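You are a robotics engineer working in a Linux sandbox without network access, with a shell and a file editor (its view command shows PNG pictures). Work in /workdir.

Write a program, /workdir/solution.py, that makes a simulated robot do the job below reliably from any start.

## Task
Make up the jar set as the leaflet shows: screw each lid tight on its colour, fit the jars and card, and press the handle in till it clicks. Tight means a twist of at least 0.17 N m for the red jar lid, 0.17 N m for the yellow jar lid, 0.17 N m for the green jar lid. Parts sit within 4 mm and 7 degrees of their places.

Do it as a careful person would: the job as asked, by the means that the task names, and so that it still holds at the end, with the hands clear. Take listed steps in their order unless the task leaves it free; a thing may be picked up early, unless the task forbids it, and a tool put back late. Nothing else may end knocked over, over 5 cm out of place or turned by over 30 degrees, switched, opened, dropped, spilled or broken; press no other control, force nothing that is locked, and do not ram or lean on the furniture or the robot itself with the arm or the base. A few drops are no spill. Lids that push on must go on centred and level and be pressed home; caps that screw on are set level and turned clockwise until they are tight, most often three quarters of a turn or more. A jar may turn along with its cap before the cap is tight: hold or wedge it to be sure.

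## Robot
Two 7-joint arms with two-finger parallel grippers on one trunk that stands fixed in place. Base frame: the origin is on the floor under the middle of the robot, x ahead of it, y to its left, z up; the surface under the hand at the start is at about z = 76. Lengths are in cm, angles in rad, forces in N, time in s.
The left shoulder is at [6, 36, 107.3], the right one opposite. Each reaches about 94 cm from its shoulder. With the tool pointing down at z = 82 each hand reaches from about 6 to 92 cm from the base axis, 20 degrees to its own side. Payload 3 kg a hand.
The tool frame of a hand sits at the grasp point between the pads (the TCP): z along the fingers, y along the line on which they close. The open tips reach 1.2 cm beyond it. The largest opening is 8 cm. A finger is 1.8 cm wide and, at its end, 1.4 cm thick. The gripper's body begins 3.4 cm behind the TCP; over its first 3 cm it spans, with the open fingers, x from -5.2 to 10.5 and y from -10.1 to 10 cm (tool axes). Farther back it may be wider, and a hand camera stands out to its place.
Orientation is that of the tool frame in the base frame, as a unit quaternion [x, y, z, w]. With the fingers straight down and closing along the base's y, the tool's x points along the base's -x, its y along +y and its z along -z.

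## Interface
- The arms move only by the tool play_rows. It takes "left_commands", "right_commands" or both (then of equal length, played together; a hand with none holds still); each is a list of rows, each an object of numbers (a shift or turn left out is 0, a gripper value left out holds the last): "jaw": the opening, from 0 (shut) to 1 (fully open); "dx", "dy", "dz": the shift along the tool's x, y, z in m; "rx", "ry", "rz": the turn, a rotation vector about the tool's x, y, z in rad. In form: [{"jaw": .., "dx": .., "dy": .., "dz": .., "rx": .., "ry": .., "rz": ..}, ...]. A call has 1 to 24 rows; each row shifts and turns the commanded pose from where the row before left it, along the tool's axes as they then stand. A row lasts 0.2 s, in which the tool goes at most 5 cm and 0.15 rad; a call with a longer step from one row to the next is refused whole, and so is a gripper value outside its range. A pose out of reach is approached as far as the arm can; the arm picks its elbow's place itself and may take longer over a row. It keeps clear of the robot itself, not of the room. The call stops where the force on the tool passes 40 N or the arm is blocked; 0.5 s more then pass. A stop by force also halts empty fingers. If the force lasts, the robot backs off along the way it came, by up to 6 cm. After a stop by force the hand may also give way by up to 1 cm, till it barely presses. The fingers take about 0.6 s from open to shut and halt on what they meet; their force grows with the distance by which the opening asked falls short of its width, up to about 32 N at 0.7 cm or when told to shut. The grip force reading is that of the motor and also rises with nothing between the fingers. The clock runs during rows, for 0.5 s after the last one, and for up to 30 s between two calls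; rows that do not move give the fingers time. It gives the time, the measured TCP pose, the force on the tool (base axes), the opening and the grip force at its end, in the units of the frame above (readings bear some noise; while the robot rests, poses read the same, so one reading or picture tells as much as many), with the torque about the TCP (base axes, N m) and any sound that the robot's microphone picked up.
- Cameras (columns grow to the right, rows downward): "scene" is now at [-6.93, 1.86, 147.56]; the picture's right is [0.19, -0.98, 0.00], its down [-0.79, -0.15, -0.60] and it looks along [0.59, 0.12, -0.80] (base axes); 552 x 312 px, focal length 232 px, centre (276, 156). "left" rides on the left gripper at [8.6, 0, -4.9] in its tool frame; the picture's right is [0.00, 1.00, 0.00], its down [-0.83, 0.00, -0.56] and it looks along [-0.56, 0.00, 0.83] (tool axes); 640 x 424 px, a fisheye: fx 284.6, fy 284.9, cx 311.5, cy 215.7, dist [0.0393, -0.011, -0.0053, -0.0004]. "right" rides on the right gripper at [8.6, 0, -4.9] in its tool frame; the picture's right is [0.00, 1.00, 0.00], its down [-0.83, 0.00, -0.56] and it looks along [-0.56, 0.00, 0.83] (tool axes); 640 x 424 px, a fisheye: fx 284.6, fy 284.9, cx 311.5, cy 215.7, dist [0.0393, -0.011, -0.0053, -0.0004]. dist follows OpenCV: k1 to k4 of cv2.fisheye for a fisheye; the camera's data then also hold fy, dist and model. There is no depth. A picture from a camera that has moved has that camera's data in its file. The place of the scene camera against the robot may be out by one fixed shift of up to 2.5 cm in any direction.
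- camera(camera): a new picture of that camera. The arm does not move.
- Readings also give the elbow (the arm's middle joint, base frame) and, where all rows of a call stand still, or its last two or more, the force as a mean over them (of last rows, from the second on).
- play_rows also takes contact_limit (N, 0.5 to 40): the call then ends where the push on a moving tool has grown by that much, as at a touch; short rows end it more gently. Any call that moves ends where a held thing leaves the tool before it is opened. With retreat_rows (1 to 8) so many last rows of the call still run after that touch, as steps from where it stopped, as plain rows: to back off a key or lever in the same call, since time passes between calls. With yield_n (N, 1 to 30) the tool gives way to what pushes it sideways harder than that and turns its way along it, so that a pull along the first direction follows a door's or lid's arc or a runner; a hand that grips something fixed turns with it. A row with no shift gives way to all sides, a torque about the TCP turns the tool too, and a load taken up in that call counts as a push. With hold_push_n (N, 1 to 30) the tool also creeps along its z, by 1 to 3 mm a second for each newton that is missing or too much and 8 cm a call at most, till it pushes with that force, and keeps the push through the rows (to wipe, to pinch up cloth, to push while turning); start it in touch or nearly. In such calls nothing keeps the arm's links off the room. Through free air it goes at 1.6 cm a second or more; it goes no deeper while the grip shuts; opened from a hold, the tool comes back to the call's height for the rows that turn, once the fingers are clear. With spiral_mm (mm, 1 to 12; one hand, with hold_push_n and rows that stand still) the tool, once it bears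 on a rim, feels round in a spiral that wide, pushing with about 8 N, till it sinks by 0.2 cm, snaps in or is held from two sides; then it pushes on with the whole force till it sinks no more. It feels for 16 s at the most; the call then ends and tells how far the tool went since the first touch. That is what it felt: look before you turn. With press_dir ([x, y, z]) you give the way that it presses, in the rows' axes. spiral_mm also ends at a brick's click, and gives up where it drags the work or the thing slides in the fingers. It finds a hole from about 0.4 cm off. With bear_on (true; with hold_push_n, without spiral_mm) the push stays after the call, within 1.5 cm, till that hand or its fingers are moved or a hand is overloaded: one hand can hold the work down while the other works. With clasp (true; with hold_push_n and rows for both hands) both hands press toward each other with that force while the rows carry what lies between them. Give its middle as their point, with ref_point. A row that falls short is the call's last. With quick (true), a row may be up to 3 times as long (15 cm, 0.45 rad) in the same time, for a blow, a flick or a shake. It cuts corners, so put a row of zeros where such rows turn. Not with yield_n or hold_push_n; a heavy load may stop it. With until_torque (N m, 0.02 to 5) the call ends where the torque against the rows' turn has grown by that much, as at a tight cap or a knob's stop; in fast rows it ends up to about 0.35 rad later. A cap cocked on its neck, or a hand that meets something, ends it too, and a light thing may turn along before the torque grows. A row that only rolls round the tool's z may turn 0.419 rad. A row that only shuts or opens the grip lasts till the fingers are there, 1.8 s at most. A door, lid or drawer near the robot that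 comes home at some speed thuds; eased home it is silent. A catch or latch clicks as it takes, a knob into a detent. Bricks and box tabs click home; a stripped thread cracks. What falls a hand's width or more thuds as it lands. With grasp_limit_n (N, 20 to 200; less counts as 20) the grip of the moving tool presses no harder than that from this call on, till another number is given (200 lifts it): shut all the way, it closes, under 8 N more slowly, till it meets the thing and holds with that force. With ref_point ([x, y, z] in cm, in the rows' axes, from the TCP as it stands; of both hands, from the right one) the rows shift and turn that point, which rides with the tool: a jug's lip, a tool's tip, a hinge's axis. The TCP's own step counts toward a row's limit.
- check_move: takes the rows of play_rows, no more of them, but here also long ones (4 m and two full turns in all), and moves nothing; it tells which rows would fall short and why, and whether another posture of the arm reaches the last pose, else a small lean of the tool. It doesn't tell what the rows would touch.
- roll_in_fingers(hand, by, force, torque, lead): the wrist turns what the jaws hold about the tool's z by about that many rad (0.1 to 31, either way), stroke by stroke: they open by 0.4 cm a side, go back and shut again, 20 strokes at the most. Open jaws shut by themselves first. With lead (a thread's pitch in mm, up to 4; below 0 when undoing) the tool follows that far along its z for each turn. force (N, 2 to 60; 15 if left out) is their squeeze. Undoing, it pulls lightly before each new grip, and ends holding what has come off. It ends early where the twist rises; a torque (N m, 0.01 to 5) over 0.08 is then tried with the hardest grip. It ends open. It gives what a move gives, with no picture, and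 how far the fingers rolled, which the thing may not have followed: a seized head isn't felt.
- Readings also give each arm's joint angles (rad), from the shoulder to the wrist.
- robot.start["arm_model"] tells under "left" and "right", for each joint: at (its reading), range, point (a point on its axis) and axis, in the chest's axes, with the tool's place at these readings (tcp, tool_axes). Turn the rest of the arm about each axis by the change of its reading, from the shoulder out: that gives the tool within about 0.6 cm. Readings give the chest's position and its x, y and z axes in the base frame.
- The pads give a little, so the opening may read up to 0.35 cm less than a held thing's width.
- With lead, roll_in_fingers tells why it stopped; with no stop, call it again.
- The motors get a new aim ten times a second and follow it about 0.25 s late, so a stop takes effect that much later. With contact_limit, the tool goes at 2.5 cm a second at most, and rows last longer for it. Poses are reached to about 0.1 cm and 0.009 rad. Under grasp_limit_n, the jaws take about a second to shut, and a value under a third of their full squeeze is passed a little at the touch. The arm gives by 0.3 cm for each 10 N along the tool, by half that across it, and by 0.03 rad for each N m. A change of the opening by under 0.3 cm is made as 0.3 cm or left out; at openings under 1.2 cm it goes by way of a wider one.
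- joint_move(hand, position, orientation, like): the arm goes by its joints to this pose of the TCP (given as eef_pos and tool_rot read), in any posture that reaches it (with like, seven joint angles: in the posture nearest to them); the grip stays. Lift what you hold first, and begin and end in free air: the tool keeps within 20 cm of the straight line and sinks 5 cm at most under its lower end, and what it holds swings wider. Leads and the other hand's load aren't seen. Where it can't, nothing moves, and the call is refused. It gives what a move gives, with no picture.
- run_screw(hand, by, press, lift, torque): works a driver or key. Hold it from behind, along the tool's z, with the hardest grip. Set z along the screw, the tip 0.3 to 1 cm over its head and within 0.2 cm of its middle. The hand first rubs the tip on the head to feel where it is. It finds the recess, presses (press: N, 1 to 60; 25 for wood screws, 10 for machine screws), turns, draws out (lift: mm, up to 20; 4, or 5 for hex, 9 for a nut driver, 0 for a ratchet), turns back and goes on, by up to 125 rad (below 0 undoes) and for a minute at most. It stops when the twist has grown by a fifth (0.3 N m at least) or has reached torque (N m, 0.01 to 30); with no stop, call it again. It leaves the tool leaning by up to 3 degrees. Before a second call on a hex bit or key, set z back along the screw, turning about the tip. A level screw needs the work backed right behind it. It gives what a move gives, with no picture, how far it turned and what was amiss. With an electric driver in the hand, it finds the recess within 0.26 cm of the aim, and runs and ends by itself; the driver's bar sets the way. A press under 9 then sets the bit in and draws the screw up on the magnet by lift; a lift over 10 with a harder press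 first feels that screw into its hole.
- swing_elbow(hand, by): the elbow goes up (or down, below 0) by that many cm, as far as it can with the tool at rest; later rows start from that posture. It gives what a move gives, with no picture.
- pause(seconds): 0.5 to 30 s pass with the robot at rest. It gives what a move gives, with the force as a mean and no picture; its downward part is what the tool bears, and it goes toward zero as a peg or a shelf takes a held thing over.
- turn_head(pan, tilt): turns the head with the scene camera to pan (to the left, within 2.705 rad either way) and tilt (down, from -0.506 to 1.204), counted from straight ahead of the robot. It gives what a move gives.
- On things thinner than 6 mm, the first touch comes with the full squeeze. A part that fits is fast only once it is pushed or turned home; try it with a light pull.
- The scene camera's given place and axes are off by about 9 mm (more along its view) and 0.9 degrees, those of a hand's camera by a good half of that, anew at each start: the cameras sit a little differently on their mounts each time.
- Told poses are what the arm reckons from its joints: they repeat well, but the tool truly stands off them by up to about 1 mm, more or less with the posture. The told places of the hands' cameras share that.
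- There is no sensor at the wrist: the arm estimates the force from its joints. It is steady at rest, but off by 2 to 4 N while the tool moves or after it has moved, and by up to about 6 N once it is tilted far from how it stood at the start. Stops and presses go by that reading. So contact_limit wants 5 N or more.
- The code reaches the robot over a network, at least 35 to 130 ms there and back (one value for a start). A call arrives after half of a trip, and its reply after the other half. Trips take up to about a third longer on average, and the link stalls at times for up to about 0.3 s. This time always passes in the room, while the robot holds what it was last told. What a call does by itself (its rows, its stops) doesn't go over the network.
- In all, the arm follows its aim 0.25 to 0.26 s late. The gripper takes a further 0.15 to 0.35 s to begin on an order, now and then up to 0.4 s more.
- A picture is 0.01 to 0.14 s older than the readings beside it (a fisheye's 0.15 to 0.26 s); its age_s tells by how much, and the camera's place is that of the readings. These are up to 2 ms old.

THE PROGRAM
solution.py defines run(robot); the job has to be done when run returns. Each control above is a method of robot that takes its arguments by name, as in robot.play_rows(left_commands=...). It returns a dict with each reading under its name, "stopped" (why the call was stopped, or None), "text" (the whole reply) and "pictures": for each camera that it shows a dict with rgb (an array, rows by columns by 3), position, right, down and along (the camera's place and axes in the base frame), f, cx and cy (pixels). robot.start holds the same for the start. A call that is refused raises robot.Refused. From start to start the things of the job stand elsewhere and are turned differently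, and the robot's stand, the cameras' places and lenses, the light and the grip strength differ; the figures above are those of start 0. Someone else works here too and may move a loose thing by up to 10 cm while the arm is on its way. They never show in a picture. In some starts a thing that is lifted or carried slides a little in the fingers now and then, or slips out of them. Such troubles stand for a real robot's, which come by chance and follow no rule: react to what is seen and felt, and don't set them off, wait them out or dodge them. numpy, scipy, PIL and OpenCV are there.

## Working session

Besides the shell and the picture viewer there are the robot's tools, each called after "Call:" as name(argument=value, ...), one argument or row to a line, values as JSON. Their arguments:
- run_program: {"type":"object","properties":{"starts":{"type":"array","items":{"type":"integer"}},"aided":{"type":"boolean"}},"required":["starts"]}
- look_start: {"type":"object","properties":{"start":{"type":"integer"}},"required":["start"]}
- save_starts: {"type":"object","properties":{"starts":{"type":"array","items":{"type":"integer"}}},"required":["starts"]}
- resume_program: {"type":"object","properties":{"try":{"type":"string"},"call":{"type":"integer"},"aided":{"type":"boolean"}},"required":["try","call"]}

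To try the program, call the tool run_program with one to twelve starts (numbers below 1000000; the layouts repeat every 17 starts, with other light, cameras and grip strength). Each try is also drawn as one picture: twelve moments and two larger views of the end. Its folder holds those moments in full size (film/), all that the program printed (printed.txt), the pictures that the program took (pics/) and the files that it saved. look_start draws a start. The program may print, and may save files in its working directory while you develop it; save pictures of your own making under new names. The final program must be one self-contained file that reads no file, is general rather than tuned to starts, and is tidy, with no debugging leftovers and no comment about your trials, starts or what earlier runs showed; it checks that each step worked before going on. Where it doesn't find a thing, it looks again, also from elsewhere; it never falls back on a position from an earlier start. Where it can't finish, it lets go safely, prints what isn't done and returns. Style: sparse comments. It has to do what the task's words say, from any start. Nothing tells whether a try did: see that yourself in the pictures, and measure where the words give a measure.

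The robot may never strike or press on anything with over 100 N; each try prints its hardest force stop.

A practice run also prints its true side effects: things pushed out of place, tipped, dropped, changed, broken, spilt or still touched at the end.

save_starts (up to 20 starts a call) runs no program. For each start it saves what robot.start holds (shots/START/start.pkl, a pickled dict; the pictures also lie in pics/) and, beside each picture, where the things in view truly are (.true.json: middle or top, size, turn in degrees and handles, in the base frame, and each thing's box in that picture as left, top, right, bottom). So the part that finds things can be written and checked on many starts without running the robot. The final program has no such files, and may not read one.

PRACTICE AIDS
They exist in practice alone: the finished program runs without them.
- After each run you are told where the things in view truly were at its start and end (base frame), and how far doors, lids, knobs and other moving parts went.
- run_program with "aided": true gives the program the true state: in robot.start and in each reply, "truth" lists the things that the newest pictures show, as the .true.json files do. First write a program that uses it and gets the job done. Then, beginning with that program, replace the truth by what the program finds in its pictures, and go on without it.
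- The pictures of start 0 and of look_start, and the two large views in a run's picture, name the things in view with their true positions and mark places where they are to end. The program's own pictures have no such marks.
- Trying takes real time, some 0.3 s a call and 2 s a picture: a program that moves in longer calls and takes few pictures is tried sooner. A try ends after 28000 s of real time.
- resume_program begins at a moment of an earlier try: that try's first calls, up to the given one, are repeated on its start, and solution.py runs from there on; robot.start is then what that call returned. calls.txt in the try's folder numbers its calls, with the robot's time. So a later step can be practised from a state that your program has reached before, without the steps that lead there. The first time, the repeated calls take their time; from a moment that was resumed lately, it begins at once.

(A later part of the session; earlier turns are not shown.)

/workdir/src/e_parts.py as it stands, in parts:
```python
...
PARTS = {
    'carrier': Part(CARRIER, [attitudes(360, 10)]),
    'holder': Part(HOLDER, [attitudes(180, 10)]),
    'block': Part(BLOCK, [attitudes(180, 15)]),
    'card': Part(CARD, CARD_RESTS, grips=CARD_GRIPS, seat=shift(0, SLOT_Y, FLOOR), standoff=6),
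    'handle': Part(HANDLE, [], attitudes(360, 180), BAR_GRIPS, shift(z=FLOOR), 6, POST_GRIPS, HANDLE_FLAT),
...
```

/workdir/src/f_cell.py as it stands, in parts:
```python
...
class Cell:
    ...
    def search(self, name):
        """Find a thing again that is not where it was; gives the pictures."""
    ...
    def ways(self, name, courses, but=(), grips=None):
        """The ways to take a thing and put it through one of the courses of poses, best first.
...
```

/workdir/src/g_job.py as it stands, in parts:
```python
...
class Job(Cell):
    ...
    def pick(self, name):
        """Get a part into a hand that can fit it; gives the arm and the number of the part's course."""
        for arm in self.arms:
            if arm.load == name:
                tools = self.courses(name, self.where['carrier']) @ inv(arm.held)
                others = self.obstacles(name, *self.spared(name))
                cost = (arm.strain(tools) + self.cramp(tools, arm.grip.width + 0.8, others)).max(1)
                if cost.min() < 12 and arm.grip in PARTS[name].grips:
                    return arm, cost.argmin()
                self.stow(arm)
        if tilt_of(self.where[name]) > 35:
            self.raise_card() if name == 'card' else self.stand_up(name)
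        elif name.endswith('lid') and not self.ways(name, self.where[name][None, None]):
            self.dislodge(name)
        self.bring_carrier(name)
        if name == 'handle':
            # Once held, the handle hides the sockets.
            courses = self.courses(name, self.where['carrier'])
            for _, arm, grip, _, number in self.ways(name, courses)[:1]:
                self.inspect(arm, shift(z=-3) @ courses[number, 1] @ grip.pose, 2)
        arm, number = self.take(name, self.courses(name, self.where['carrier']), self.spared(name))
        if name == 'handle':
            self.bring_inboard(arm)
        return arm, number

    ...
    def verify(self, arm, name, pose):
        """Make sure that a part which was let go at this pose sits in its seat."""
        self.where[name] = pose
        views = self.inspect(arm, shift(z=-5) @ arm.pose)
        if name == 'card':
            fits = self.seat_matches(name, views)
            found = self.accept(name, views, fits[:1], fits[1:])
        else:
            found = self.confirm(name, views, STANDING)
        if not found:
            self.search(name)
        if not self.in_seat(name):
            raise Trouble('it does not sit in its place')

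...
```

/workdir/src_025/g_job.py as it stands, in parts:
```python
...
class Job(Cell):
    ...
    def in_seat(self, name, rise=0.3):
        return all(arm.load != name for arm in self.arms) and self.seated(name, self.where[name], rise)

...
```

```bash
cd /workdir && python dev/brief.py 049_start2005 | cut -c1-200 | tail -30; cat dev/mock.py | head -80; cat dev/dbg.py
```

```text
== 049_start2005
   [32] red jar L 1.7 g0 0.01
   [55] yellow jar L 1.3 g10 0.01
   [77] green jar L 1.2 g0 0.03 !![98] red lid: there is no room to slide it!! !![98] red lid: there is no room to slide it!! !![98] red lid: there is no room to slide it!! !![98] red lid: there is no
import sys,glob,time,pickle; sys.path.insert(0,'/workdir/dev')
import data
for f in sorted(glob.glob('/workdir/src/[a-z]_*.py')): exec(compile(open(f).read(),f,'exec'))
np.set_printoptions(precision=1,suppress=True)
check=screwlog=overturn=lambda *a,**k:None
OUT=[]; _p=print
def print(*a): OUT.append(' '.join(map(str,a)).strip())
class Fake:
    class Refused(Exception): pass
    def __init__(s,start):
        s.start=start; s.r=dict(start); s.r['text']=''; s.r['stopped']=None; s.n=0
    def play_rows(s,**k):
        s.n+=1
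        for h in('left','right'):
            for r in k.get(h+'_commands',[]):
                v=np.array([r.get(a,0) for a in('dx','dy','dz','rx','ry','rz')])*(100,100,100,1,1,1)
                assert np.linalg.norm(v[:3])<=5 and np.linalg.norm(v[3:])<=.15,v
                T=shift(*s.r[h+'_eef_pos']); T[:3,:3]=Rotation.from_quat(s.r[h+'_tool_rot']).as_matrix(); T=T@motion(v)
                s.r[h+'_eef_pos']=T[:3,3]; s.r[h+'_tool_rot']=Rotation.from_matrix(T[:3,:3]).as_quat()
                if 'jaw' in r: s.r[h+'_grip_width']=max(r['jaw']*8,s.expect(T))
        return dict(s.r)
    def pause(s,**k): s.n+=1; return dict(s.r)
    def check_move(s,**k): return {'text':'','every row is in reach':1}
Arm.look=lambda s,b:None
Arm.push=property(lambda s:12.0)
CNT=[0]
def _tq(s):
    CNT[0]+=1; return 0.6 if CNT[0]%140>128 else 0
Arm.torque=property(_tq)
class M(Job):
    def survey(s):
        T=s.T; b=T['beige work board']; s.board=flat(*b['centre'][:2],76.9,b['yaw']+90)
        def P(n,mid):
            t=T[n]; return shift(*t['centre'])@spin('y',-t['tilt'] if t['tilt']<45 else 0)@spin('z',t['yaw'])@spin('x',90 if t['tilt']>45 else 0)@shift(*-np.array(mid))
        s.where={'carrier':P('wooden jar carrier',(0,-.91,1.5)),'holder':P('handle holder',(0,0,1.05)),'block':P('slotted block',(0,0,.85)),'card':P('whale card',(0,0,2.3)),'handle':P('carrying handle',(0,0,6.4))}
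        for c in COLOURS: s.where[c+' jar']=P(c+' sweet jar',(0,0,3.65)); s.where[c+' lid']=P(c+' jar lid',(0,0,.8))
        s.k=0
    def confirm(s,name,*a,**k):
        return True
    def check_load(s,*a): pass
    def accept(s,*a): return True
    def seat_matches(s,*a): return []
    def refit_riders(s,*a): pass
    def lower(s,arm,place,*a):
        s.move(arm,place@inv(arm.held)); s.link.heard="snap"; return 0
if __name__=='__main__':
  for r in data.surveys():
    n=int(r.split('start')[1])
    if len(sys.argv)>1 and str(n) not in sys.argv[1:]: continue
    t0=time.time(); st=pickle.load(open(f'/workdir/shots/{n}/start.pkl','rb')); f=Fake(st); j=M(f); j.T=data.truths(data.load(r))
    def expect(T):
        for nm,p in j.where.items():
            q=moved(inv(p),T[:3,3])
            if 'lid' in nm and np.linalg.norm(q-(0,0,1.6))<.7: return 4.95
        for nm,p in j.where.items():
            for g in (WALL_GRIPS if nm=='carrier' else PARTS[nm].grips):
                if apart(p@g.pose,T)<.5 and not (nm=='carrier' and j.riders): return g.width
        return 0
    f.expect=expect; OUT.clear()
    try: j.work()
    except Exception as e: OUT.append('EXC '+repr(e))
    _p(n,'%.0fs %d calls'%(time.time()-t0,f.n),'; '.join(o.replace('way ','').replace('twist ','').replace('grip ','g').replace('left','L').replace('right','R') for o in OUT if not o.startswith(('short','pressed'))))


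np.set_printoptions(precision=2, suppress=True, linewidth=200)
NAMES = {'carrier': 'wooden jar carrier', 'card': 'whale card', 'handle': 'carrying handle', 'block': 'slotted block', 'holder': 'handle holder',
         **{c + ' jar': c + ' sweet jar' for c in COLOURS}, **{c + ' lid': c + ' jar lid' for c in COLOURS}}
LOG = open('debug.txt', 'w')
_print = print
def print(*a):
    s = ' '.join(map(str, a)); LOG.write('[%d] %s\n' % (len(REC.log) - 1, s)); LOG.flush()
    if not s.startswith(' '): _print('[%d]' % (len(REC.log) - 1), s)
def error(name, pose):
    e = error_(name, pose)
    return e if e is None else '(%.2f %.2f %.2f %.1f %.1f)' % tuple(e)
def error_(name, pose):
    t = REC.truth.get(NAMES[name])
    if not t: return None
    mid = {'carrier': (0, -0.91, 1.5), 'card': (0, 0, 2.3), 'handle': (0, 0, 6.4), 'block': (0, 0, .85), 'holder': (0, 0, 1.05)}.get(name, (0, 0, 3.65) if 'jar' in name else (0, 0, .8))
    per = 90 if 'jar' in name else 360 if name in ('carrier', 'card') else 180
    return np.r_[moved(pose, np.array(mid, float)) - t['centre'], 0 if 'lid' in name else wrap(yaw_of(pose) - t['yaw'], per), tilt_of(pose) - t['tilt']]
def check(job, tag, *names, seen=None, start=None):
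    for n in names:
        was = job.where[n] if start is None else start
        REC.log[-1][2].setdefault('notes', []).append((tag, n, was.copy(), seen and seen.pose, {k: v.copy() for k, v in job.where.items()}, job.board, [a.seat for a in job.arms], dict(job.riders)))
        print('  ', tag, n, 'was', error(n, was), *(('fit', error(n, seen.pose), 'sh %.2f n %d lk %.2f' % (seen.share, seen.count, seen.looks)) if seen else ()))
def screwlog(job, arm, name, angle):
    r = job.link.reading
    print('   screw %.0f z %.2f F %.0f T %.2f' % (angle, arm.pose[2, 3], r[arm.name + '_contact_force'][2], arm.torque), job.link.heard)
```

```bash
cd /workdir && python - <<'E'
import re
p='src/g_job.py'; s=open(p).read()
s=s.replace("elif name.endswith('lid') and not self.ways(name, self.where[name][None, None]):","elif name.endswith('lid') and not self.ways(name, self.where[name] @ PARTS[name].turns[:, None]):")
open(p,'w').write(s)
p='dev/mock.py'; s=open(p).read()
s=s.replace("check=screwlog=overturn=lambda *a,**k:None","check=screwlog=overturn=lambda *a,**k:None\nhollowness=lambda *a:0")
open(p,'w').write(s)
E
timeout 560 python dev/mock.py 2>&1 | sed 's/hollow 0.000; //g' | cut -c1-420
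```

```text
0 1s 395 calls red jar L 0.8 g0 -52 -21; yellow jar L 0.8 g0 28 -15; green jar L 0.9 g0 31 -9; red lid R 1.3 g0 64 44; yellow lid L 1.0 g0 50 30; green lid L 0.9 g0 77 36; card L 0.6 g0 -3 -9; sag 0.00; handle R 0.9 g0 -59 3; The set is made up.
1 2s 406 calls red jar L 1.1 g0 58 58; yellow jar L 1.1 g0 46 60; green jar L 2.1 g11 28 79; red lid L 1.2 g0 93 103; yellow lid L 1.3 g0 96 105; green lid L 2.1 g0 110 106; drag 0.0 L [  0. -12.] 50; card R 2.0 g12 25 -37; sag 0.00; handle R 1.7 g0 -57 -30; The set is made up.
2 1s 391 calls red jar L 1.1 g0 73 63; yellow jar L 1.1 g0 -8 -22; green jar L 2.2 g19 60 -37; red lid L 1.1 g0 57 18; yellow lid L 1.6 g0 66 23; green lid L 1.2 g0 74 28; card R 1.2 g12 25 4; sag 0.00; handle R 3.0 g1 -58 11; The set is made up.
3 1s 391 calls red jar L 0.7 g0 -57 -34; yellow jar L 0.6 g0 34 58; green jar L 0.5 g18 75 45; red lid L 1.2 g0 102 101; yellow lid L 0.8 g0 85 103; green lid L 0.7 g0 106 105; card L 2.1 g0 -8 -134; sag 0.00; handle L 1.0 g0 94 58; The set is made up.
4 1s 393 calls red jar L 0.9 g0 -38 -32; yellow jar L 1.0 g0 -4 -26; green jar L 1.1 g0 -49 -21; red lid L 0.9 g0 7 13; yellow lid L 0.9 g0 29 19; green lid L 1.1 g0 9 24; card R 1.6 g12 21 1; sag 0.00; handle L 3.7 g2 -90 -23; The set is made up.
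5 1s 434 calls red jar L 1.4 g5 117 -37; red jar L 0.8 g0 -24 -33; yellow jar L 1.3 g0 -2 56; green jar L 1.4 g0 88 55; red lid L 1.2 g0 100 102; yellow lid L 1.3 g0 96 101; green lid L 1.3 g0 97 100; drag 0.0 L [-3.  0.] 0; card R 2.5 g16 -157 -86; sag 0.00; drag -6.5 L [ 0. -4.] 0; handle R 3.0 g2 117 88; The set is made up.
6 1s 389 calls red jar L 0.6 g0 45 65; yellow jar L 0.8 g0 81 63; green jar L 0.9 g0 43 61; red lid L 1.0 g0 7 110; yellow lid L 0.8 g0 110 108; green lid L 2.2 g0 126 106; card L 1.0 g0 -8 72; sag 0.00; handle L 1.4 g0 93 63; The set is made up.
7 2s 410 calls red jar L 0.9 g0 84 75; yellow jar R 1.5 g0 -48 -0; green jar L 1.1 g0 9 -27; red lid R 1.2 g0 63 49; yellow lid R 0.9 g0 33 45; green lid L 1.0 g0 -5 18; drag 0.0 L [ 0. -0.] -50; card L 2.6 g0 -4 113; sag 0.00; handle R 0.9 g0 -56 -50; The set is made up.
8 1s 391 calls red jar L 1.1 g0 -29 -25; yellow jar L 1.5 g0 49 -20; green jar L 2.9 g0 -21 -16; red lid L 1.5 g0 19 20; yellow lid L 1.2 g0 25 25; green lid R 2.0 g0 4 63; card R 0.9 g12 29 9; sag 0.00; handle R 4.0 g1 -53 16; The set is made up.
9 1s 406 calls red jar L 1.2 g0 -14 -27; yellow jar L 1.1 g0 -23 -22; green jar L 3.4 g19 51 -37; red lid L 1.2 g0 61 18; yellow lid L 1.6 g0 70 23; green lid R 2.3 g0 62 61; card R 1.0 g12 27 7; sag 0.00; drag -6.5 L [-3.  0.] 0; handle R 2.9 g0 -54 11; The set is made up.
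10 1s 397 calls red jar L 1.2 g0 75 71; yellow jar R 1.7 g0 -57 -82; green jar L 1.5 g0 16 77; red lid L 1.9 g0 111 116; yellow lid R 2.0 g0 -69 -37; green lid L 2.1 g0 -28 122; card R 3.0 g12 22 -87; sag 0.00; handle R 1.1 g0 -60 -82; The set is made up.
11 1s 405 calls red jar L 0.9 g0 -33 -49; yellow jar L 1.1 g0 -50 -55; green jar L 1.0 g0 -46 -61; red lid L 0.9 g0 2 -4; yellow lid L 0.9 g0 -13 -10; drag -0.0 L [-3.  0.] 0; green lid L 1.6 g0 -51 -15; card L 4.0 g8 -10 129; sag 0.00; handle L 3.3 g2 -86 -50; The set is made up.
12 1s 391 calls red jar L 0.8 g0 -40 -19; yellow jar L 1.0 g0 -58 -13; green jar L 1.0 g0 -45 -8; red lid L 0.7 g0 11 26; yellow lid L 0.8 g0 26 32; green lid L 1.1 g0 64 37; card R 0.9 g12 26 2; sag 0.00; handle R 1.0 g0 -53 8; The set is made up.
13 1s 395 calls red jar L 1.2 g1 74 69; yellow jar L 1.0 g0 -34 -18; green jar R 1.3 g0 -6 14; red lid L 1.3 g0 65 22; yellow lid L 0.9 g0 22 27; green lid L 1.3 g0 23 32; card R 1.1 g12 26 4; sag 0.00; handle R 1.1 g0 -55 9; The set is made up.
14 1s 404 calls drag -3.3 L [ 9. 20.] 0; red jar L 0.6 g0 -62 -42; yellow jar L 0.8 g0 -6 -49; green jar L 1.2 g0 54 -57; red lid L 0.5 g0 -3 3; yellow lid L 0.5 g0 -3 -4; green lid L 0.6 g0 -1 -12; card L 2.3 g0 -12 131; sag 0.00; handle L 1.9 g0 -92 -49; The set is made up.
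```

```bash
cd /workdir && grep -n -A14 'way card' runs/049_start2002/debug.txt | cut -c1-170 | head -40; echo; awk -F'[][]' '$2>=425 && $2<=450' runs/049_start2002/debug.txt | cut -c1-170 | tail -32; echo; awk -F'[][]' '$2>=30 && $2<=45' runs/049_start2008/debug.txt | grep -v found | cut -c1-170; awk -F'[][]' '$2>=70 && $2<=86' runs/049_start2011/debug.txt | cut -c1-170
```

```text
269:[408]    way card right 1.4 grip 12 twist 26 -25
270-[414]    confirm card was (-0.03 0.04 -0.00 0.4 0.0) fit (0.01 0.01 -0.00 0.3 0.0) sh 0.72 n 52 lk 0.71
271-[420]    confirm carrier was (0.01 0.04 -0.00 -0.2 0.0) fit (0.11 0.07 -0.00 -0.3 0.0) sh 0.83 n 143 lk 0.79
272-[420]    refit red jar was (0.04 -0.02 0.05 -0.5 0.0) fit (0.01 -0.00 0.05 -0.2 0.0) sh 0.87 n 13 lk 0.00
273-[420]    refit yellow jar was (0.07 0.09 0.05 0.1 0.0) fit (0.03 0.10 0.05 1.1 0.0) sh 1.00 n 12 lk 0.00
274-[420]    refit green jar was (0.11 0.12 0.05 0.3 0.0) fit (0.04 0.13 0.05 0.6 0.0) sh 1.00 n 11 lk 0.00
275-[420]    refit red lid was (0.09 -0.05 0.05 0.0 0.0) fit (0.06 0.03 0.05 0.0 0.0) sh 0.83 n 20 lk 0.00
276-[420]    refit yellow lid was (0.10 0.07 0.05 0.0 0.0) fit (0.10 0.09 0.05 0.0 0.0) sh 0.79 n 19 lk 0.00
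277-[420]    refit green lid was (0.09 0.08 0.07 0.0 0.0) fit (0.08 0.08 0.05 0.0 0.0) sh 0.96 n 23 lk 0.00
278-[423]    confirm carrier was (0.11 0.07 -0.00 -0.3 0.0) fit (0.14 0.07 -0.00 -0.1 0.0) sh 0.71 n 82 lk 0.51
279-[423]    confirm carrier was (0.11 0.07 -0.00 -0.3 0.0) fit (0.13 0.07 -0.00 -0.2 0.0) sh 0.80 n 214 lk 0.68
280-[426]    sag 0.08
281-[430]    short 0.50 (0, 0) 
282-[436]    confirm carrier was (0.13 0.07 -0.00 -0.2 0.0) fit (0.13 0.08 -0.00 -0.2 0.0) sh 0.88 n 142 lk 0.77
283-[436]    refit red jar was (0.02 0.01 0.05 -0.1 0.0) fit (-0.00 0.01 0.05 -0.6 0.0) sh 0.93 n 14 lk 0.00

[426]    sag 0.08
[430]    short 0.50 (0, 0) 
[436]    confirm carrier was (0.13 0.07 -0.00 -0.2 0.0) fit (0.13 0.08 -0.00 -0.2 0.0) sh 0.88 n 142 lk 0.77
[436]    refit red jar was (0.02 0.01 0.05 -0.1 0.0) fit (-0.00 0.01 0.05 -0.6 0.0) sh 0.93 n 14 lk 0.00
[436]    refit yellow jar was (0.06 0.01 0.05 1.2 0.0) fit (0.02 -0.03 0.05 1.7 0.0) sh 0.50 n 6 lk 0.00
[436]    refit green jar was (0.07 0.13 0.05 0.7 0.0) fit (0.07 0.14 0.05 0.7 0.0) sh 1.00 n 11 lk 0.00
[436]    refit red lid was (0.07 0.04 0.05 0.0 0.0) fit (0.08 0.05 0.05 0.0 0.0) sh 1.00 n 24 lk 0.00
[436]    refit yellow lid was (0.12 -0.00 0.05 0.0 0.0) fit (0.12 -0.00 0.05 0.0 0.0) sh 1.00 n 24 lk 0.00
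[436]    refit green lid was (0.12 0.08 0.05 0.0 0.0) fit (0.10 0.09 0.05 0.0 0.0) sh 0.96 n 23 lk 0.00
[436]    confirm card was (-0.00 0.08 -0.00 -0.2 -3.0) fit (0.12 0.06 0.06 -0.1 -2.6) sh 0.68 n 23 lk 0.82
[436]    confirm card was (-0.00 0.08 0.60 -0.2 -3.0) fit (-0.19 0.08 0.58 -0.2 -2.6) sh 0.95 n 35 lk 0.77
[436]    confirm card was (0.22 0.51 0.55 -0.2 9.0) fit (-0.21 0.08 0.45 -0.3 3.5) sh 0.75 n 27 lk 0.80
[436]    confirm card was (-0.22 -0.34 0.55 -0.2 9.0) fit (-0.22 0.10 0.50 0.0 2.2) sh 0.78 n 29 lk 0.79
[436] card: it does not sit in its place
[446]    confirm carrier was (0.13 0.08 -0.00 -0.2 0.0) fit (0.07 0.05 -0.00 -0.2 0.0) sh 0.92 n 132 lk 0.72
[446]    refit red jar was (-0.06 -0.01 0.05 -0.6 0.0) fit (-0.07 0.02 0.05 -0.3 0.0) sh 1.00 n 9 lk 0.00
[446]    refit yellow jar was (-0.00 -0.01 0.05 1.2 0.0) fit (-0.01 0.04 0.05 0.4 0.0) sh 0.91 n 10 lk 0.00
[446]    refit green jar was (0.01 0.12 0.05 0.7 0.0) fit (0.03 0.12 0.05 -0.2 0.0) sh 1.00 n 15 lk 0.00
[446]    refit red lid was (0.02 0.03 0.05 0.0 0.0) fit (0.02 -0.02 0.05 0.0 0.0) sh 1.00 n 16 lk 0.00
[446]    refit yellow lid was (0.06 -0.02 0.05 0.0 0.0) fit (0.05 -0.03 0.05 0.0 0.0) sh 0.92 n 22 lk 0.00
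[446]    refit green lid was (0.04 0.07 0.05 0.0 0.0) fit (0.06 0.07 0.05 0.0 0.0) sh 0.92 n 22 lk 0.00
[446]    confirm card was (0.04 -0.04 -0.00 -0.2 0.0) fit (0.04 0.04 0.04 -0.3 0.2) sh 0.97 n 33 lk 0.79
[446]    confirm card was (0.04 -0.04 0.60 -0.2 0.0) fit (-0.10 0.16 0.33 0.2 0.3) sh 1.00 n 34 lk 0.77
[446]    confirm card was (0.26 0.39 0.55 -0.2 12.0) fit (-0.09 0.14 0.30 -0.1 0.2) sh 1.00 n 34 lk 0.77
[446]    confirm card was (-0.18 -0.46 0.55 -0.2 12.0) fit (-0.13 0.22 0.43 1.0 1.7) sh 1.00 n 36 lk 0.77

[32]    way red jar left 1.4 grip 0 twist 74 63
[35]    confirm red jar was (-4.57 2.87 0.05 -0.2 0.0) fit (-4.55 2.85 0.05 -0.1 0.0) sh 0.33 n 4 lk 0.11
[35] red jar: the red jar is not where it was seen
[71]    confirm carrier was (0.00 0.14 -0.00 0.2 0.0) fit (-0.01 0.14 -0.00 0.3 0.0) sh 0.82 n 66 lk 0.89
[71]    confirm red jar was (-0.05 0.10 0.05 0.2 0.0) fit (0.00 0.08 0.05 -0.0 0.0) sh 1.00 n 24 lk 0.92
[72]    way yellow jar left 1.3 grip 0 twist -1 56
[75]    confirm yellow jar was (-6.91 0.32 0.05 3.1 0.0) fit (-6.94 0.29 0.05 3.2 0.0) sh 0.08 n 1 lk 0.08
[75] yellow jar: the yellow jar is not where it was seen
```

```bash
cd /workdir && python - <<'E'
p='src/g_job.py'; s=open(p).read()
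s=s.replace("""        if not found:
            self.search(name)
        if not self.in_seat(name):""","""        if not (found and self.in_seat(name)):
            self.search(name)
        if not self.in_seat(name):""")
open(p,'w').write(s)
E
rm -rf src_049; cp -r src src_049; ./build.sh
```

```text
1927 solution.py
```

Call:
run_program(
  starts=[2005,2010,2012,2013,2014,2015,2016,2017,2018,2020,2021,2023],
  aided=true,
)

```text
start 2005: the program ran to its end; ended at 667 s after 474 calls; force stops 0; side effects: none; picture: runs/050_start2005/film.png
truly, at the start (base frame, cm): wooden jar carrier middle [66.9, 8.0, 78.4], turned -175.0 degrees; red sweet jar middle [55.2, 46.0, 80.5], turned -81.0 degrees; yellow sweet jar middle [74.1, 45.6, 80.5], turned 55.0 degrees; green sweet jar middle [66.6, 49.1, 80.5], turned -180.0 degrees; whale card middle [75.2, -8.7, 79.7], turned -90.0 degrees; red jar lid middle [49.4, 2.4, 77.3], turned 71.0 degrees; yellow jar lid middle [58.6, 18.1, 77.7], turned -123.0 degrees; green jar lid middle [54.1, -5.6, 77.7], turned -64.0 degrees; carrying handle middle [66.7, -20.2, 83.8], turned 0.0 degrees; handle holder middle [66.7, -20.2, 77.9], turned 0.0 degrees; slotted block middle [75.2, -8.7, 77.7], turned -90.0 degrees; beige work board middle [65.7, 12.3, 76.4], turned -90.0 degrees; gift with a red bow middle [91.0, 40.7, 85.9], turned -89.0 degrees; leaflet middle [91.7, 4.6, 89.3], turned -91.0 degrees
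truly, at the end (base frame, cm): wooden jar carrier middle [64.2, 4.2, 78.4], turned -171.0 degrees; red sweet jar middle [70.9, 4.4, 81.3], turned -171.0 degrees; yellow sweet jar middle [64.3, 3.2, 81.3], turned 105.0 degrees; green sweet jar middle [57.8, 2.1, 81.3], turned -174.0 degrees; whale card middle [63.5, 7.7, 80.0], turned -171.0 degrees; red jar lid middle [70.9, 4.4, 84.5], turned 62.0 degrees; yellow jar lid middle [64.3, 3.2, 84.5], turned -111.0 degrees; green jar lid middle [57.8, 2.1, 84.5], turned -122.0 degrees; carrying handle middle [64.3, 3.2, 84.1], turned 9.0 degrees
truly, parts that move: upper blank right front tab turns from 90 (shut) to 0 (open) degrees: -0 at the start, -0 to -0 on the way, -0 at the end; lower blank right front tab turns from 90 (shut) to 0 (open) degrees: -0 at the start, -0 to -0 on the way, -0 at the end; upper blank front wall turns from 90 (shut) to 0 (open) degrees: 0 at the start, 0 to 0 on the way, 0 at the end
[474] The set is made up.

start 2010: the program ran to its end; ended at 650 s after 452 calls; force stops 0; side effects: none; picture: runs/050_start2010/film.png
truly, at the start (base frame, cm): wooden jar carrier middle [68.1, 15.6, 78.4], turned -89.0 degrees; red sweet jar middle [64.4, 45.6, 80.5], turned 16.0 degrees; yellow sweet jar middle [52.0, 9.7, 80.5], turned 101.0 degrees; green sweet jar middle [53.6, 25.9, 80.5], turned 74.0 degrees; whale card middle [74.9, -5.2, 79.7], turned -89.0 degrees; red jar lid middle [53.4, -9.0, 77.7], turned 98.0 degrees; yellow jar lid middle [68.5, -1.9, 77.7], turned 13.0 degrees; green jar lid middle [59.2, -1.4, 77.7], turned -71.0 degrees; carrying handle middle [66.6, -16.9, 83.8], turned 1.0 degrees; beige work board middle [65.0, 15.6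, 76.4], turned -89.0 degrees; handle holder middle [66.6, -16.9, 77.9], turned 1.0 degrees; slotted block middle [74.9, -5.2, 77.7], turned -89.0 degrees
truly, at the end (base frame, cm): wooden jar carrier middle [67.8, 15.6, 78.4], turned -92.0 degrees; red sweet jar middle [68.9, 22.2, 81.3], turned -4.0 degrees; yellow sweet jar middle [68.7, 15.6, 81.3], turned 87.0 degrees; green sweet jar middle [68.6, 9.0, 81.3], turned 86.0 degrees; whale card middle [64.3, 15.8, 80.0], turned -92.0 degrees; red jar lid middle [68.9, 22.2, 84.5], turned 46.0 degrees; yellow jar lid middle [68.7, 15.6, 84.5], turned -81.0 degrees; green jar lid middle [68.6, 9.0, 84.5], turned -133.0 degrees; carrying handle middle [68.8, 15.6, 84.1], turned 88.0 degrees
truly, parts that move: upper blank right front tab turns from 90 (shut) to 0 (open) degrees: -0 at the start, -0 to -0 on the way, -0 at the end
[452] The set is made up.

start 2012: the program ran to its end; ended at 652 s after 461 calls; force stops 0; side effects: none; picture: runs/050_start2012/film.png
truly, at the start (base frame, cm): wooden jar carrier middle [51.0, 10.4, 78.4], turned -11.0 degrees; red sweet jar middle [54.2, 30.3, 80.5], turned -97.0 degrees; yellow sweet jar middle [64.4, 35.2, 80.5], turned 125.0 degrees; green sweet jar middle [60.8, 49.9, 80.5], turned -168.0 degrees; whale card middle [64.7, -7.9, 79.7], turned -90.0 degrees; red jar lid middle [46.1, -12.2, 77.7], turned 92.0 degrees; yellow jar lid middle [39.4, -2.4, 77.4], turned -66.0 degrees; green jar lid middle [51.7, -0.9, 77.7], turned 87.0 degrees; carrying handle middle [56.1, -19.3, 83.8], turned 0.0 degrees; handle holder middle [56.1, -19.3, 77.9], turned 0.0 degrees; slotted block middle [64.7, -7.9, 77.7], turned -90.0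 degrees; beige work board middle [55.3, 13.2, 76.4], turned -90.0 degrees; leaflet middle [82.5, 5.8, 89.3], turned -91.0 degrees; gift with a red bow middle [81.0, 40.7, 85.9], turned -89.0 degrees
truly, at the end (base frame, cm): wooden jar carrier middle [51.2, 10.1, 78.4], turned -15.0 degrees; red sweet jar middle [45.1, 12.8, 81.3], turned -108.0 degrees; yellow sweet jar middle [51.5, 11.0, 81.3], turned 72.0 degrees; green sweet jar middle [57.8, 9.3, 81.3], turned 161.0 degrees; whale card middle [50.2, 6.8, 80.0], turned -15.0 degrees; red jar lid middle [45.1, 12.8, 84.5], turned 123.0 degrees; yellow jar lid middle [51.5, 11.0, 84.5], turned -133.0 degrees; green jar lid middle [57.8, 9.3, 84.5], turned 103.0 degrees; carrying handle middle [51.5, 11.0, 84.1], turned -15.0 degrees
truly, parts that move: upper blank right front tab turns from 90 (shut) to 0 (open) degrees: -0 at the start, -0 to -0 on the way, -0 at the end; lower blank right front tab turns from 90 (shut) to 0 (open) degrees: -0 at the start, -0 to -0 on the way, -0 at the end; upper blank front wall turns from 90 (shut) to 0 (open) degrees: 0 at the start, 0 to 0 on the way, 0 at the end
[461] The set is made up.

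start 2013: the program ran to its end; ended at 738 s after 501 calls; force stops 0; side effects: none; picture: runs/050_start2013/film.png
truly, at the start (base frame, cm): wooden jar carrier middle [56.2, 13.9, 78.4], turned 90.0 degrees; red sweet jar middle [52.8, 40.8, 80.5], turned -45.0 degrees; yellow sweet jar middle [38.6, 22.8, 80.1], turned -117.0 degrees; green sweet jar middle [43.2, 35.3, 80.5], turned -37.0 degrees; whale card middle [65.0, -15.0, 79.7], turned -90.0 degrees; red jar lid middle [55.6, -15.0, 77.7], turned 26.0 degrees; yellow jar lid middle [41.7, 12.3, 77.7], turned 132.0 degrees; green jar lid middle [47.2, -1.4, 77.7], turned -167.0 degrees; carrying handle middle [56.5, -26.5, 83.8], turned 0.0 degrees; slotted block middle [65.0, -15.0, 77.7], turned -90.0 degrees; gift with a red bow middle [81.0, 35.7, 85.9], turned -89.0 degrees; handle holder middle [56.5, -26.5, 77.9], turned 0.0 degrees; maroon gift middle [81.1, 35.9, 79.2], turned -90.0 degrees; beige work board middle [55.5, 6.0, 76.4], turned -90.0 degrees; leaflet middle [82.1, 2.8, 89.3], turned -92.0 degrees
truly, at the end (base frame, cm): wooden jar carrier middle [56.0, 12.9, 78.4], turned 43.0 degrees; red sweet jar middle [50.5, 9.0, 81.3], turned -137.0 degrees; yellow sweet jar middle [55.3, 13.6, 81.3], turned -142.0 degrees; green sweet jar middle [60.1, 18.2, 81.3], turned -140.0 degrees; whale card middle [58.4, 10.4, 80.0], turned 43.0 degrees; red jar lid middle [50.5, 9.0, 84.5], turned -110.0 degrees; yellow jar lid middle [55.3, 13.6, 84.5], turned -6.0 degrees; green jar lid middle [60.1, 18.2, 84.5], turned 111.0 degrees; carrying handle middle [55.3, 13.6, 84.1], turned 43.0 degrees; handle holder middle [56.6, -26.5, 77.9], turned 0.0 degrees
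truly, parts that move: upper blank right front tab turns from 90 (shut) to 0 (open) degrees: -0 at the start, -0 to -0 on the way, -0 at the end; lower blank right front tab turns from 90 (shut) to 0 (open) degrees: -0 at the start, -0 to -0 on the way, -0 at the end
[501] The set is made up.

start 2014: the program ran to its end; ended at 696 s after 487 calls; force stops 0; side effects: none; picture: runs/050_start2014/film.png
truly, at the start (base frame, cm): wooden jar carrier middle [73.0, 4.7, 78.4], turned -90.0 degrees; red sweet jar middle [69.9, 37.7, 80.5], turned 18.0 degrees; yellow sweet jar middle [75.5, 25.5, 80.5], turned 175.0 degrees; green sweet jar middle [63.5, 16.7, 80.5], turned -85.0 degrees; whale card middle [79.4, -16.3, 79.7], turned -90.0 degrees; red jar lid middle [56.7, -19.9, 77.7], turned 1.0 degrees; yellow jar lid middle [56.3, 4.3, 77.7], turned 113.0 degrees; green jar lid middle [62.5, -7.5, 77.7], turned 91.0 degrees; carrying handle middle [70.9, -27.8, 83.8], turned 0.0 degrees; handle holder middle [70.9, -27.8, 77.9], turned 0.0 degrees; slotted block middle [79.4, -16.3, 77.7], turned -90.0 degrees; beige work board middle [69.9, 4.7, 76.4], turned -90.0 degrees
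truly, at the end (base frame, cm): wooden jar carrier middle [73.0, 4.7, 78.4], turned -93.0 degrees; red sweet jar middle [74.4, 11.3, 81.3], turned -6.0 degrees; yellow sweet jar middle [74.0, 4.7, 81.3], turned 85.0 degrees; green sweet jar middle [73.6, -1.9, 81.3], turned 174.0 degrees; whale card middle [69.6, 5.0, 80.0], turned -93.0 degrees; red jar lid middle [74.4, 11.3, 84.5], turned -57.0 degrees; yellow jar lid middle [74.0, 4.7, 84.5], turned 35.0 degrees; green jar lid middle [73.6, -1.9, 84.5], turned 54.0 degrees; carrying handle middle [74.0, 4.7, 84.1], turned 87.0 degrees
truly, parts that move: upper blank right front tab turns from 90 (shut) to 0 (open) degrees: -0 at the start, -0 to -0 on the way, -0 at the end
[39] red jar: it slipped from the fingers
[487] The set is made up.

start 2015: the program ran to its end; ended at 693 s after 491 calls; force stops 0; side effects: none; picture: runs/050_start2015/film.png
truly, at the start (base frame, cm): wooden jar carrier middle [73.4, 6.2, 78.4], turned -91.0 degrees; red sweet jar middle [59.0, 13.0, 80.5], turned 8.0 degrees; yellow sweet jar middle [59.0, 39.2, 80.5], turned -65.0 degrees; green sweet jar middle [82.0, 39.1, 80.5], turned -157.0 degrees; whale card middle [79.6, -14.9, 79.7], turned -91.0 degrees; red jar lid middle [54.6, -1.6, 77.4], turned 18.0 degrees; yellow jar lid middle [64.6, -1.4, 77.7], turned 97.0 degrees; green jar lid middle [60.9, -12.9, 77.7], turned -125.0 degrees; carrying handle middle [71.0, -26.3, 83.8], turned -1.0 degrees; handle holder middle [71.0, -26.3, 77.9], turned -1.0 degrees; slotted block middle [79.6, -14.9, 77.7], turned -91.0 degrees; beige work board middle [70.3, 6.2, 76.4], turned -91.0 degrees
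truly, at the end (base frame, cm): wooden jar carrier middle [70.7, 6.4, 78.4], turned -88.0 degrees; red sweet jar middle [71.4, 13.0, 81.3], turned -4.0 degrees; yellow sweet jar middle [71.6, 6.4, 81.3], turned -92.0 degrees; green sweet jar middle [71.8, -0.1, 81.3], turned -179.0 degrees; whale card middle [67.2, 6.3, 80.0], turned -88.0 degrees; red jar lid middle [71.4, 13.0, 84.5], turned -90.0 degrees; yellow jar lid middle [71.6, 6.4, 84.5], turned -34.0 degrees; green jar lid middle [71.8, -0.1, 84.5], turned 164.0 degrees; carrying handle middle [71.6, 6.4, 84.1], turned 92.0 degrees
truly, parts that move: upper blank right front tab turns from 90 (shut) to 0 (open) degrees: -0 at the start, -0 to -0 on the way, -0 at the end; upper blank front wall turns from 90 (shut) to 0 (open) degrees: 0 at the start, 0 to 0 on the way, 0 at the end; lower blank right front tab turns from 90 (shut) to 0 (open) degrees: -0 at the start, -0 to -0 on the way, -0 at the end; tape roll turns from 0 (shut) to 360 (open) degrees: -0 at the start, -0 to -0 on the way, -0 at the end
[79] green jar: the green jar is not where it was seen
[491] The set is made up.

start 2016: the program ran to its end; ended at 509 s after 327 calls; force stops 0; side effects: none; picture: runs/050_start2016/film.png
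truly, at the start (base frame, cm): wooden jar carrier middle [61.4, 6.4, 78.4], turned -180.0 degrees; red sweet jar middle [68.6, 28.7, 80.5], turned -157.0 degrees; yellow sweet jar middle [44.6, 28.6, 80.3], turned 143.0 degrees; green sweet jar middle [52.9, 47.2, 80.5], turned 164.0 degrees; whale card middle [70.0, -10.0, 79.7], turned -90.0 degrees; red jar lid middle [47.6, -5.9, 77.7], turned -39.0 degrees; yellow jar lid middle [43.9, 3.9, 77.3], turned 13.0 degrees; green jar lid middle [60.5, -12.5, 77.7], turned 35.0 degrees; carrying handle middle [61.5, -21.5, 83.8], turned 0.0 degrees; handle holder middle [61.5, -21.5, 77.9], turned 0.0 degrees; slotted block middle [70.0, -10.0, 77.7], turned -90.0 degrees; beige work board middle [60.5, 11.0, 76.4], turned -90.0 degrees; leaflet middle [87.5, 6.0, 89.3], turned -90.0 degrees
truly, at the end (base frame, cm): wooden jar carrier middle [61.5, 6.4, 78.4], turned 179.0 degrees; red sweet jar middle [68.1, 5.4, 81.3], turned 178.0 degrees; yellow sweet jar middle [61.5, 5.4, 81.3], turned 87.0 degrees; green sweet jar middle [54.9, 5.4, 81.3], turned 179.0 degrees; whale card middle [70.0, -10.0, 79.7], turned -90.0 degrees; red jar lid middle [68.1, 5.4, 84.5], turned -11.0 degrees; yellow jar lid middle [61.5, 5.4, 84.5], turned -68.0 degrees; green jar lid middle [61.7, -2.7, 77.7], turned 32.0 degrees; carrying handle middle [61.5, -21.5, 83.8], turned 0.0 degrees
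[308] green lid: the fingers closed to 0.0 cm
[324] green lid: there is no room to slide it
[324] green lid: there is no room to slide it
[324] green lid: there is no room to slide it
[324] green lid: there is no room to slide it
[324] green lid: there is no room to slide it
[324] green lid: there is no room to slide it
[324] green lid: there is no room to slide it
[324] green lid: there is no room to slide it
[324] green lid: there is no room to slide it
[324] green lid: there is no room to slide it
[324] green lid: there is no room to slide it
[327] Not done: green lid, card, handle

start 2017: the program ran to its end; ended at 862 s after 557 calls; force stops 0; side effects: none; picture: runs/050_start2017/film.png
truly, at the start (base frame, cm): wooden jar carrier middle [66.0, 20.5, 78.4], turned 66.0 degrees; red sweet jar middle [63.3, 37.7, 80.5], turned -166.0 degrees; yellow sweet jar middle [64.6, 47.9, 80.5], turned 6.0 degrees; green sweet jar middle [47.5, 25.4, 80.5], turned 165.0 degrees; whale card middle [70.0, -10.0, 79.7], turned -90.0 degrees; red jar lid middle [62.2, -1.9, 77.7], turned -32.0 degrees; yellow jar lid middle [52.9, 1.9, 77.7], turned 161.0 degrees; green jar lid middle [44.6, -8.6, 77.4], turned 14.0 degrees; carrying handle middle [61.5, -21.5, 83.8], turned 0.0 degrees; handle holder middle [61.5, -21.5, 77.9], turned 0.0 degrees; slotted block middle [70.0, -10.0, 77.7], turned -90.0 degrees; leaflet middle [86.9, 3.9, 89.3], turned -91.0 degrees; beige work board middle [60.5, 11.0, 76.4], turned -90.0 degrees
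truly, at the end (base frame, cm): wooden jar carrier middle [63.8, 15.9, 78.4], turned 56.0 degrees; red sweet jar middle [59.3, 11.0, 81.3], turned 144.0 degrees; yellow sweet jar middle [63.0, 16.4, 81.3], turned -35.0 degrees; green sweet jar middle [66.7, 22.0, 81.3], turned 144.0 degrees; whale card middle [66.7, 14.0, 80.0], turned 56.0 degrees; red jar lid middle [59.3, 11.0, 84.5], turned -118.0 degrees; yellow jar lid middle [63.0, 16.4, 84.5], turned 82.0 degrees; green jar lid middle [66.7, 22.0, 84.5], turned -51.0 degrees; carrying handle middle [63.0, 16.5, 84.1], turned 56.0 degrees
truly, parts that move: upper blank right front tab turns from 90 (shut) to 0 (open) degrees: -0 at the start, -0 to -0 on the way, -0 at the end
[35] red jar: the red jar is not where it was seen
[101] green jar: it slipped from the fingers
[123] green jar: it slipped from the fingers
[374] green lid: it slipped from the fingers
[557] The set is made up.

start 2018: the program ran to its end; ended at 706 s after 496 calls; force stops 0; side effects: none; picture: runs/050_start2018/film.png
truly, at the start (base frame, cm): wooden jar carrier middle [57.8, 3.4, 78.4], turned -90.0 degrees; red sweet jar middle [45.4, 37.8, 80.5], turned -172.0 degrees; yellow sweet jar middle [59.7, 22.3, 80.5], turned 63.0 degrees; green sweet jar middle [42.0, 30.3, 80.5], turned 81.0 degrees; whale card middle [64.2, -17.6, 79.7], turned -90.0 degrees; red jar lid middle [52.1, -21.4, 77.7], turned -160.0 degrees; yellow jar lid middle [41.6, -12.5, 77.7], turned 92.0 degrees; green jar lid middle [46.3, -1.9, 77.7], turned 96.0 degrees; carrying handle middle [55.7, -29.1, 83.8], turned 0.0 degrees; handle holder middle [55.7, -29.1, 77.9], turned 0.0 degrees; leaflet middle [82.3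, 2.9, 89.3], turned -87.0 degrees; slotted block middle [64.2, -17.6, 77.7], turned -90.0 degrees; gift with a red bow middle [81.0, 35.7, 85.9], turned -89.0 degrees; beige work board middle [54.7, 3.4, 76.4], turned -90.0 degrees; maroon gift middle [81.1, 35.9, 79.2], turned -91.0 degrees
truly, at the end (base frame, cm): wooden jar carrier middle [58.7, 3.9, 78.4], turned -103.0 degrees; red sweet jar middle [61.1, 10.2, 81.3], turned 166.0 degrees; yellow sweet jar middle [59.6, 3.7, 81.3], turned 75.0 degrees; green sweet jar middle [58.2, -2.8, 81.3], turned 74.0 degrees; whale card middle [55.3, 4.7, 80.0], turned -103.0 degrees; red jar lid middle [61.1, 10.2, 84.5], turned 140.0 degrees; yellow jar lid middle [59.6, 3.7, 84.5], turned 21.0 degrees; green jar lid middle [58.2, -2.8, 84.5], turned -30.0 degrees; carrying handle middle [59.6, 3.7, 84.1], turned 77.0 degrees; handle holder middle [55.7, -29.1, 77.9], turned 0.0 degrees
[304] green lid: the fingers met something
[496] The set is made up.

start 2020: the program ran to its end; ended at 763 s after 501 calls; force stops 0; side effects: none; picture: runs/050_start2020/film.png
truly, at the start (base frame, cm): wooden jar carrier middle [45.7, 18.9, 78.4], turned 89.0 degrees; red sweet jar middle [63.9, 32.6, 80.5], turned 160.0 degrees; yellow sweet jar middle [66.6, 22.4, 80.5], turned 116.0 degrees; green sweet jar middle [67.8, 48.8, 80.5], turned -69.0 degrees; whale card middle [70.0, -5.0, 79.7], turned -90.0 degrees; red jar lid middle [59.6, 11.7, 77.7], turned 18.0 degrees; yellow jar lid middle [56.5, 4.2, 77.7], turned -80.0 degrees; green jar lid middle [53.0, -6.0, 77.7], turned -118.0 degrees; carrying handle middle [61.5, -16.5, 83.8], turned 0.0 degrees; handle holder middle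 [61.5, -16.5, 77.9], turned 0.0 degrees; slotted block middle [70.0, -5.0, 77.7], turned -90.0 degrees; beige work board middle [60.5, 16.0, 76.4], turned -90.0 degrees
truly, at the end (base frame, cm): wooden jar carrier middle [55.2, 38.6, 78.4], turned 81.0 degrees; red sweet jar middle [53.2, 32.3, 81.3], turned 168.0 degrees; yellow sweet jar middle [54.2, 38.8, 81.3], turned 79.0 degrees; green sweet jar middle [55.2, 45.2, 81.3], turned 169.0 degrees; whale card middle [58.6, 38.1, 80.0], turned 81.0 degrees; red jar lid middle [53.2, 32.3, 84.5], turned -62.0 degrees; yellow jar lid middle [54.2, 38.8, 84.5], turned -140.0 degrees; green jar lid middle [55.2, 45.2, 84.5], turned -163.0 degrees; carrying handle middle [54.2, 38.8, 84.1], turned 81.0 degrees
truly, parts that move: upper blank right front tab turns from 90 (shut) to 0 (open) degrees: -0 at the start, -0 to -0 on the way, -0 at the end
[51] red jar: the red jar is not where it was seen
[501] The set is made up.

start 2021: the program ran to its end; ended at 669 s after 460 calls; force stops 0; side effects: none; picture: runs/050_start2021/film.png
truly, at the start (base frame, cm): wooden jar carrier middle [60.8, 14.6, 78.4], turned 24.0 degrees; red sweet jar middle [47.1, 42.0, 80.5], turned -132.0 degrees; yellow sweet jar middle [55.6, 31.9, 80.5], turned 39.0 degrees; green sweet jar middle [65.9, 52.0, 80.5], turned -179.0 degrees; whale card middle [70.4, -4.8, 79.7], turned -90.0 degrees; red jar lid middle [53.4, -7.3, 77.7], turned -90.0 degrees; yellow jar lid middle [61.4, -3.8, 77.7], turned -90.0 degrees; green jar lid middle [45.1, -1.8, 77.4], turned 122.0 degrees; carrying handle middle [61.9, -16.3, 83.8], turned 0.0 degrees; handle holder middle [61.9, -16.3, 77.9], turned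 0.0 degrees; beige work board middle [60.9, 16.2, 76.4], turned -90.0 degrees; slotted block middle [70.4, -4.8, 77.7], turned -90.0 degrees; leaflet middle [87.2, 13.3, 89.3], turned -91.0 degrees; gift with a red bow middle [86.0, 45.7, 85.9], turned -89.0 degrees; maroon gift middle [86.1, 45.9, 79.2], turned -91.0 degrees
truly, at the end (base frame, cm): wooden jar carrier middle [61.0, 14.5, 78.4], turned 20.0 degrees; red sweet jar middle [54.4, 13.2, 81.3], turned -162.0 degrees; yellow sweet jar middle [60.6, 15.4, 81.3], turned 18.0 degrees; green sweet jar middle [66.8, 17.7, 81.3], turned -162.0 degrees; whale card middle [62.3, 11.1, 80.0], turned 20.0 degrees; red jar lid middle [54.4, 13.2, 84.5], turned 172.0 degrees; yellow jar lid middle [60.6, 15.4, 84.5], turned -154.0 degrees; green jar lid middle [66.8, 17.7, 84.5], turned 86.0 degrees; carrying handle middle [60.7, 15.4, 84.1], turned 20.0 degrees
truly, parts that move: upper blank right front tab turns from 90 (shut) to 0 (open) degrees: -0 at the start, -0 to -0 on the way, -0 at the end; lower blank right front tab turns from 90 (shut) to 0 (open) degrees: -0 at the start, -0 to -0 on the way, -0 at the end; upper blank right wall turns from 90 (shut) to 0 (open) degrees: 0 at the start, 0 to 0 on the way, 0 at the end
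[460] The set is made up.

start 2023: the program ran to its end; ended at 699 s after 466 calls; force stops 0; side effects: none; picture: runs/050_start2023/film.png
truly, at the start (base frame, cm): wooden jar carrier middle [53.3, 7.9, 78.4], turned -90.0 degrees; red sweet jar middle [52.3, 28.0, 80.5], turned -107.0 degrees; yellow sweet jar middle [42.7, 1.1, 80.5], turned 119.0 degrees; green sweet jar middle [36.5, 39.6, 80.5], turned -97.0 degrees; whale card middle [59.8, -13.1, 79.7], turned -90.0 degrees; red jar lid middle [52.0, -12.6, 77.7], turned 91.0 degrees; yellow jar lid middle [41.6, 9.5, 77.7], turned 118.0 degrees; green jar lid middle [34.5, -5.5, 77.4], turned 179.0 degrees; carrying handle middle [51.3, -24.6, 83.8], turned 0.0 degrees; handle holder middle [51.3, -24.6, 77.9], turned 0.0 degrees; slotted block middle [59.8, -13.1, 77.7], turned -90.0 degrees; beige work board middle [50.3, 7.9, 76.4], turned -90.0 degrees; leaflet middle [76.5, -0.9, 89.3], turned -89.0 degrees; gift with a red bow middle [76.0, 35.7, 85.9], turned -89.0 degrees; gift tag middle [92.0, -28.0, 76.0], turned -99.0 degrees
truly, at the end (base frame, cm): wooden jar carrier middle [54.0, 8.1, 78.4], turned -103.0 degrees; red sweet jar middle [56.3, 14.3, 81.3], turned -104.0 degrees; yellow sweet jar middle [54.9, 7.9, 81.3], turned 76.0 degrees; green sweet jar middle [53.5, 1.5, 81.3], turned 164.0 degrees; whale card middle [50.6, 8.9, 80.0], turned -103.0 degrees; red jar lid middle [56.3, 14.3, 84.5], turned 86.0 degrees; yellow jar lid middle [54.9, 7.9, 84.5], turned 9.0 degrees; green jar lid middle [53.5, 1.5, 84.5], turned 65.0 degrees; carrying handle middle [54.9, 7.9, 84.1], turned 77.0 degrees; handle holder middle [51.4, -24.7, 77.9], turned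 0.0 degrees
[466] The set is made up.
```

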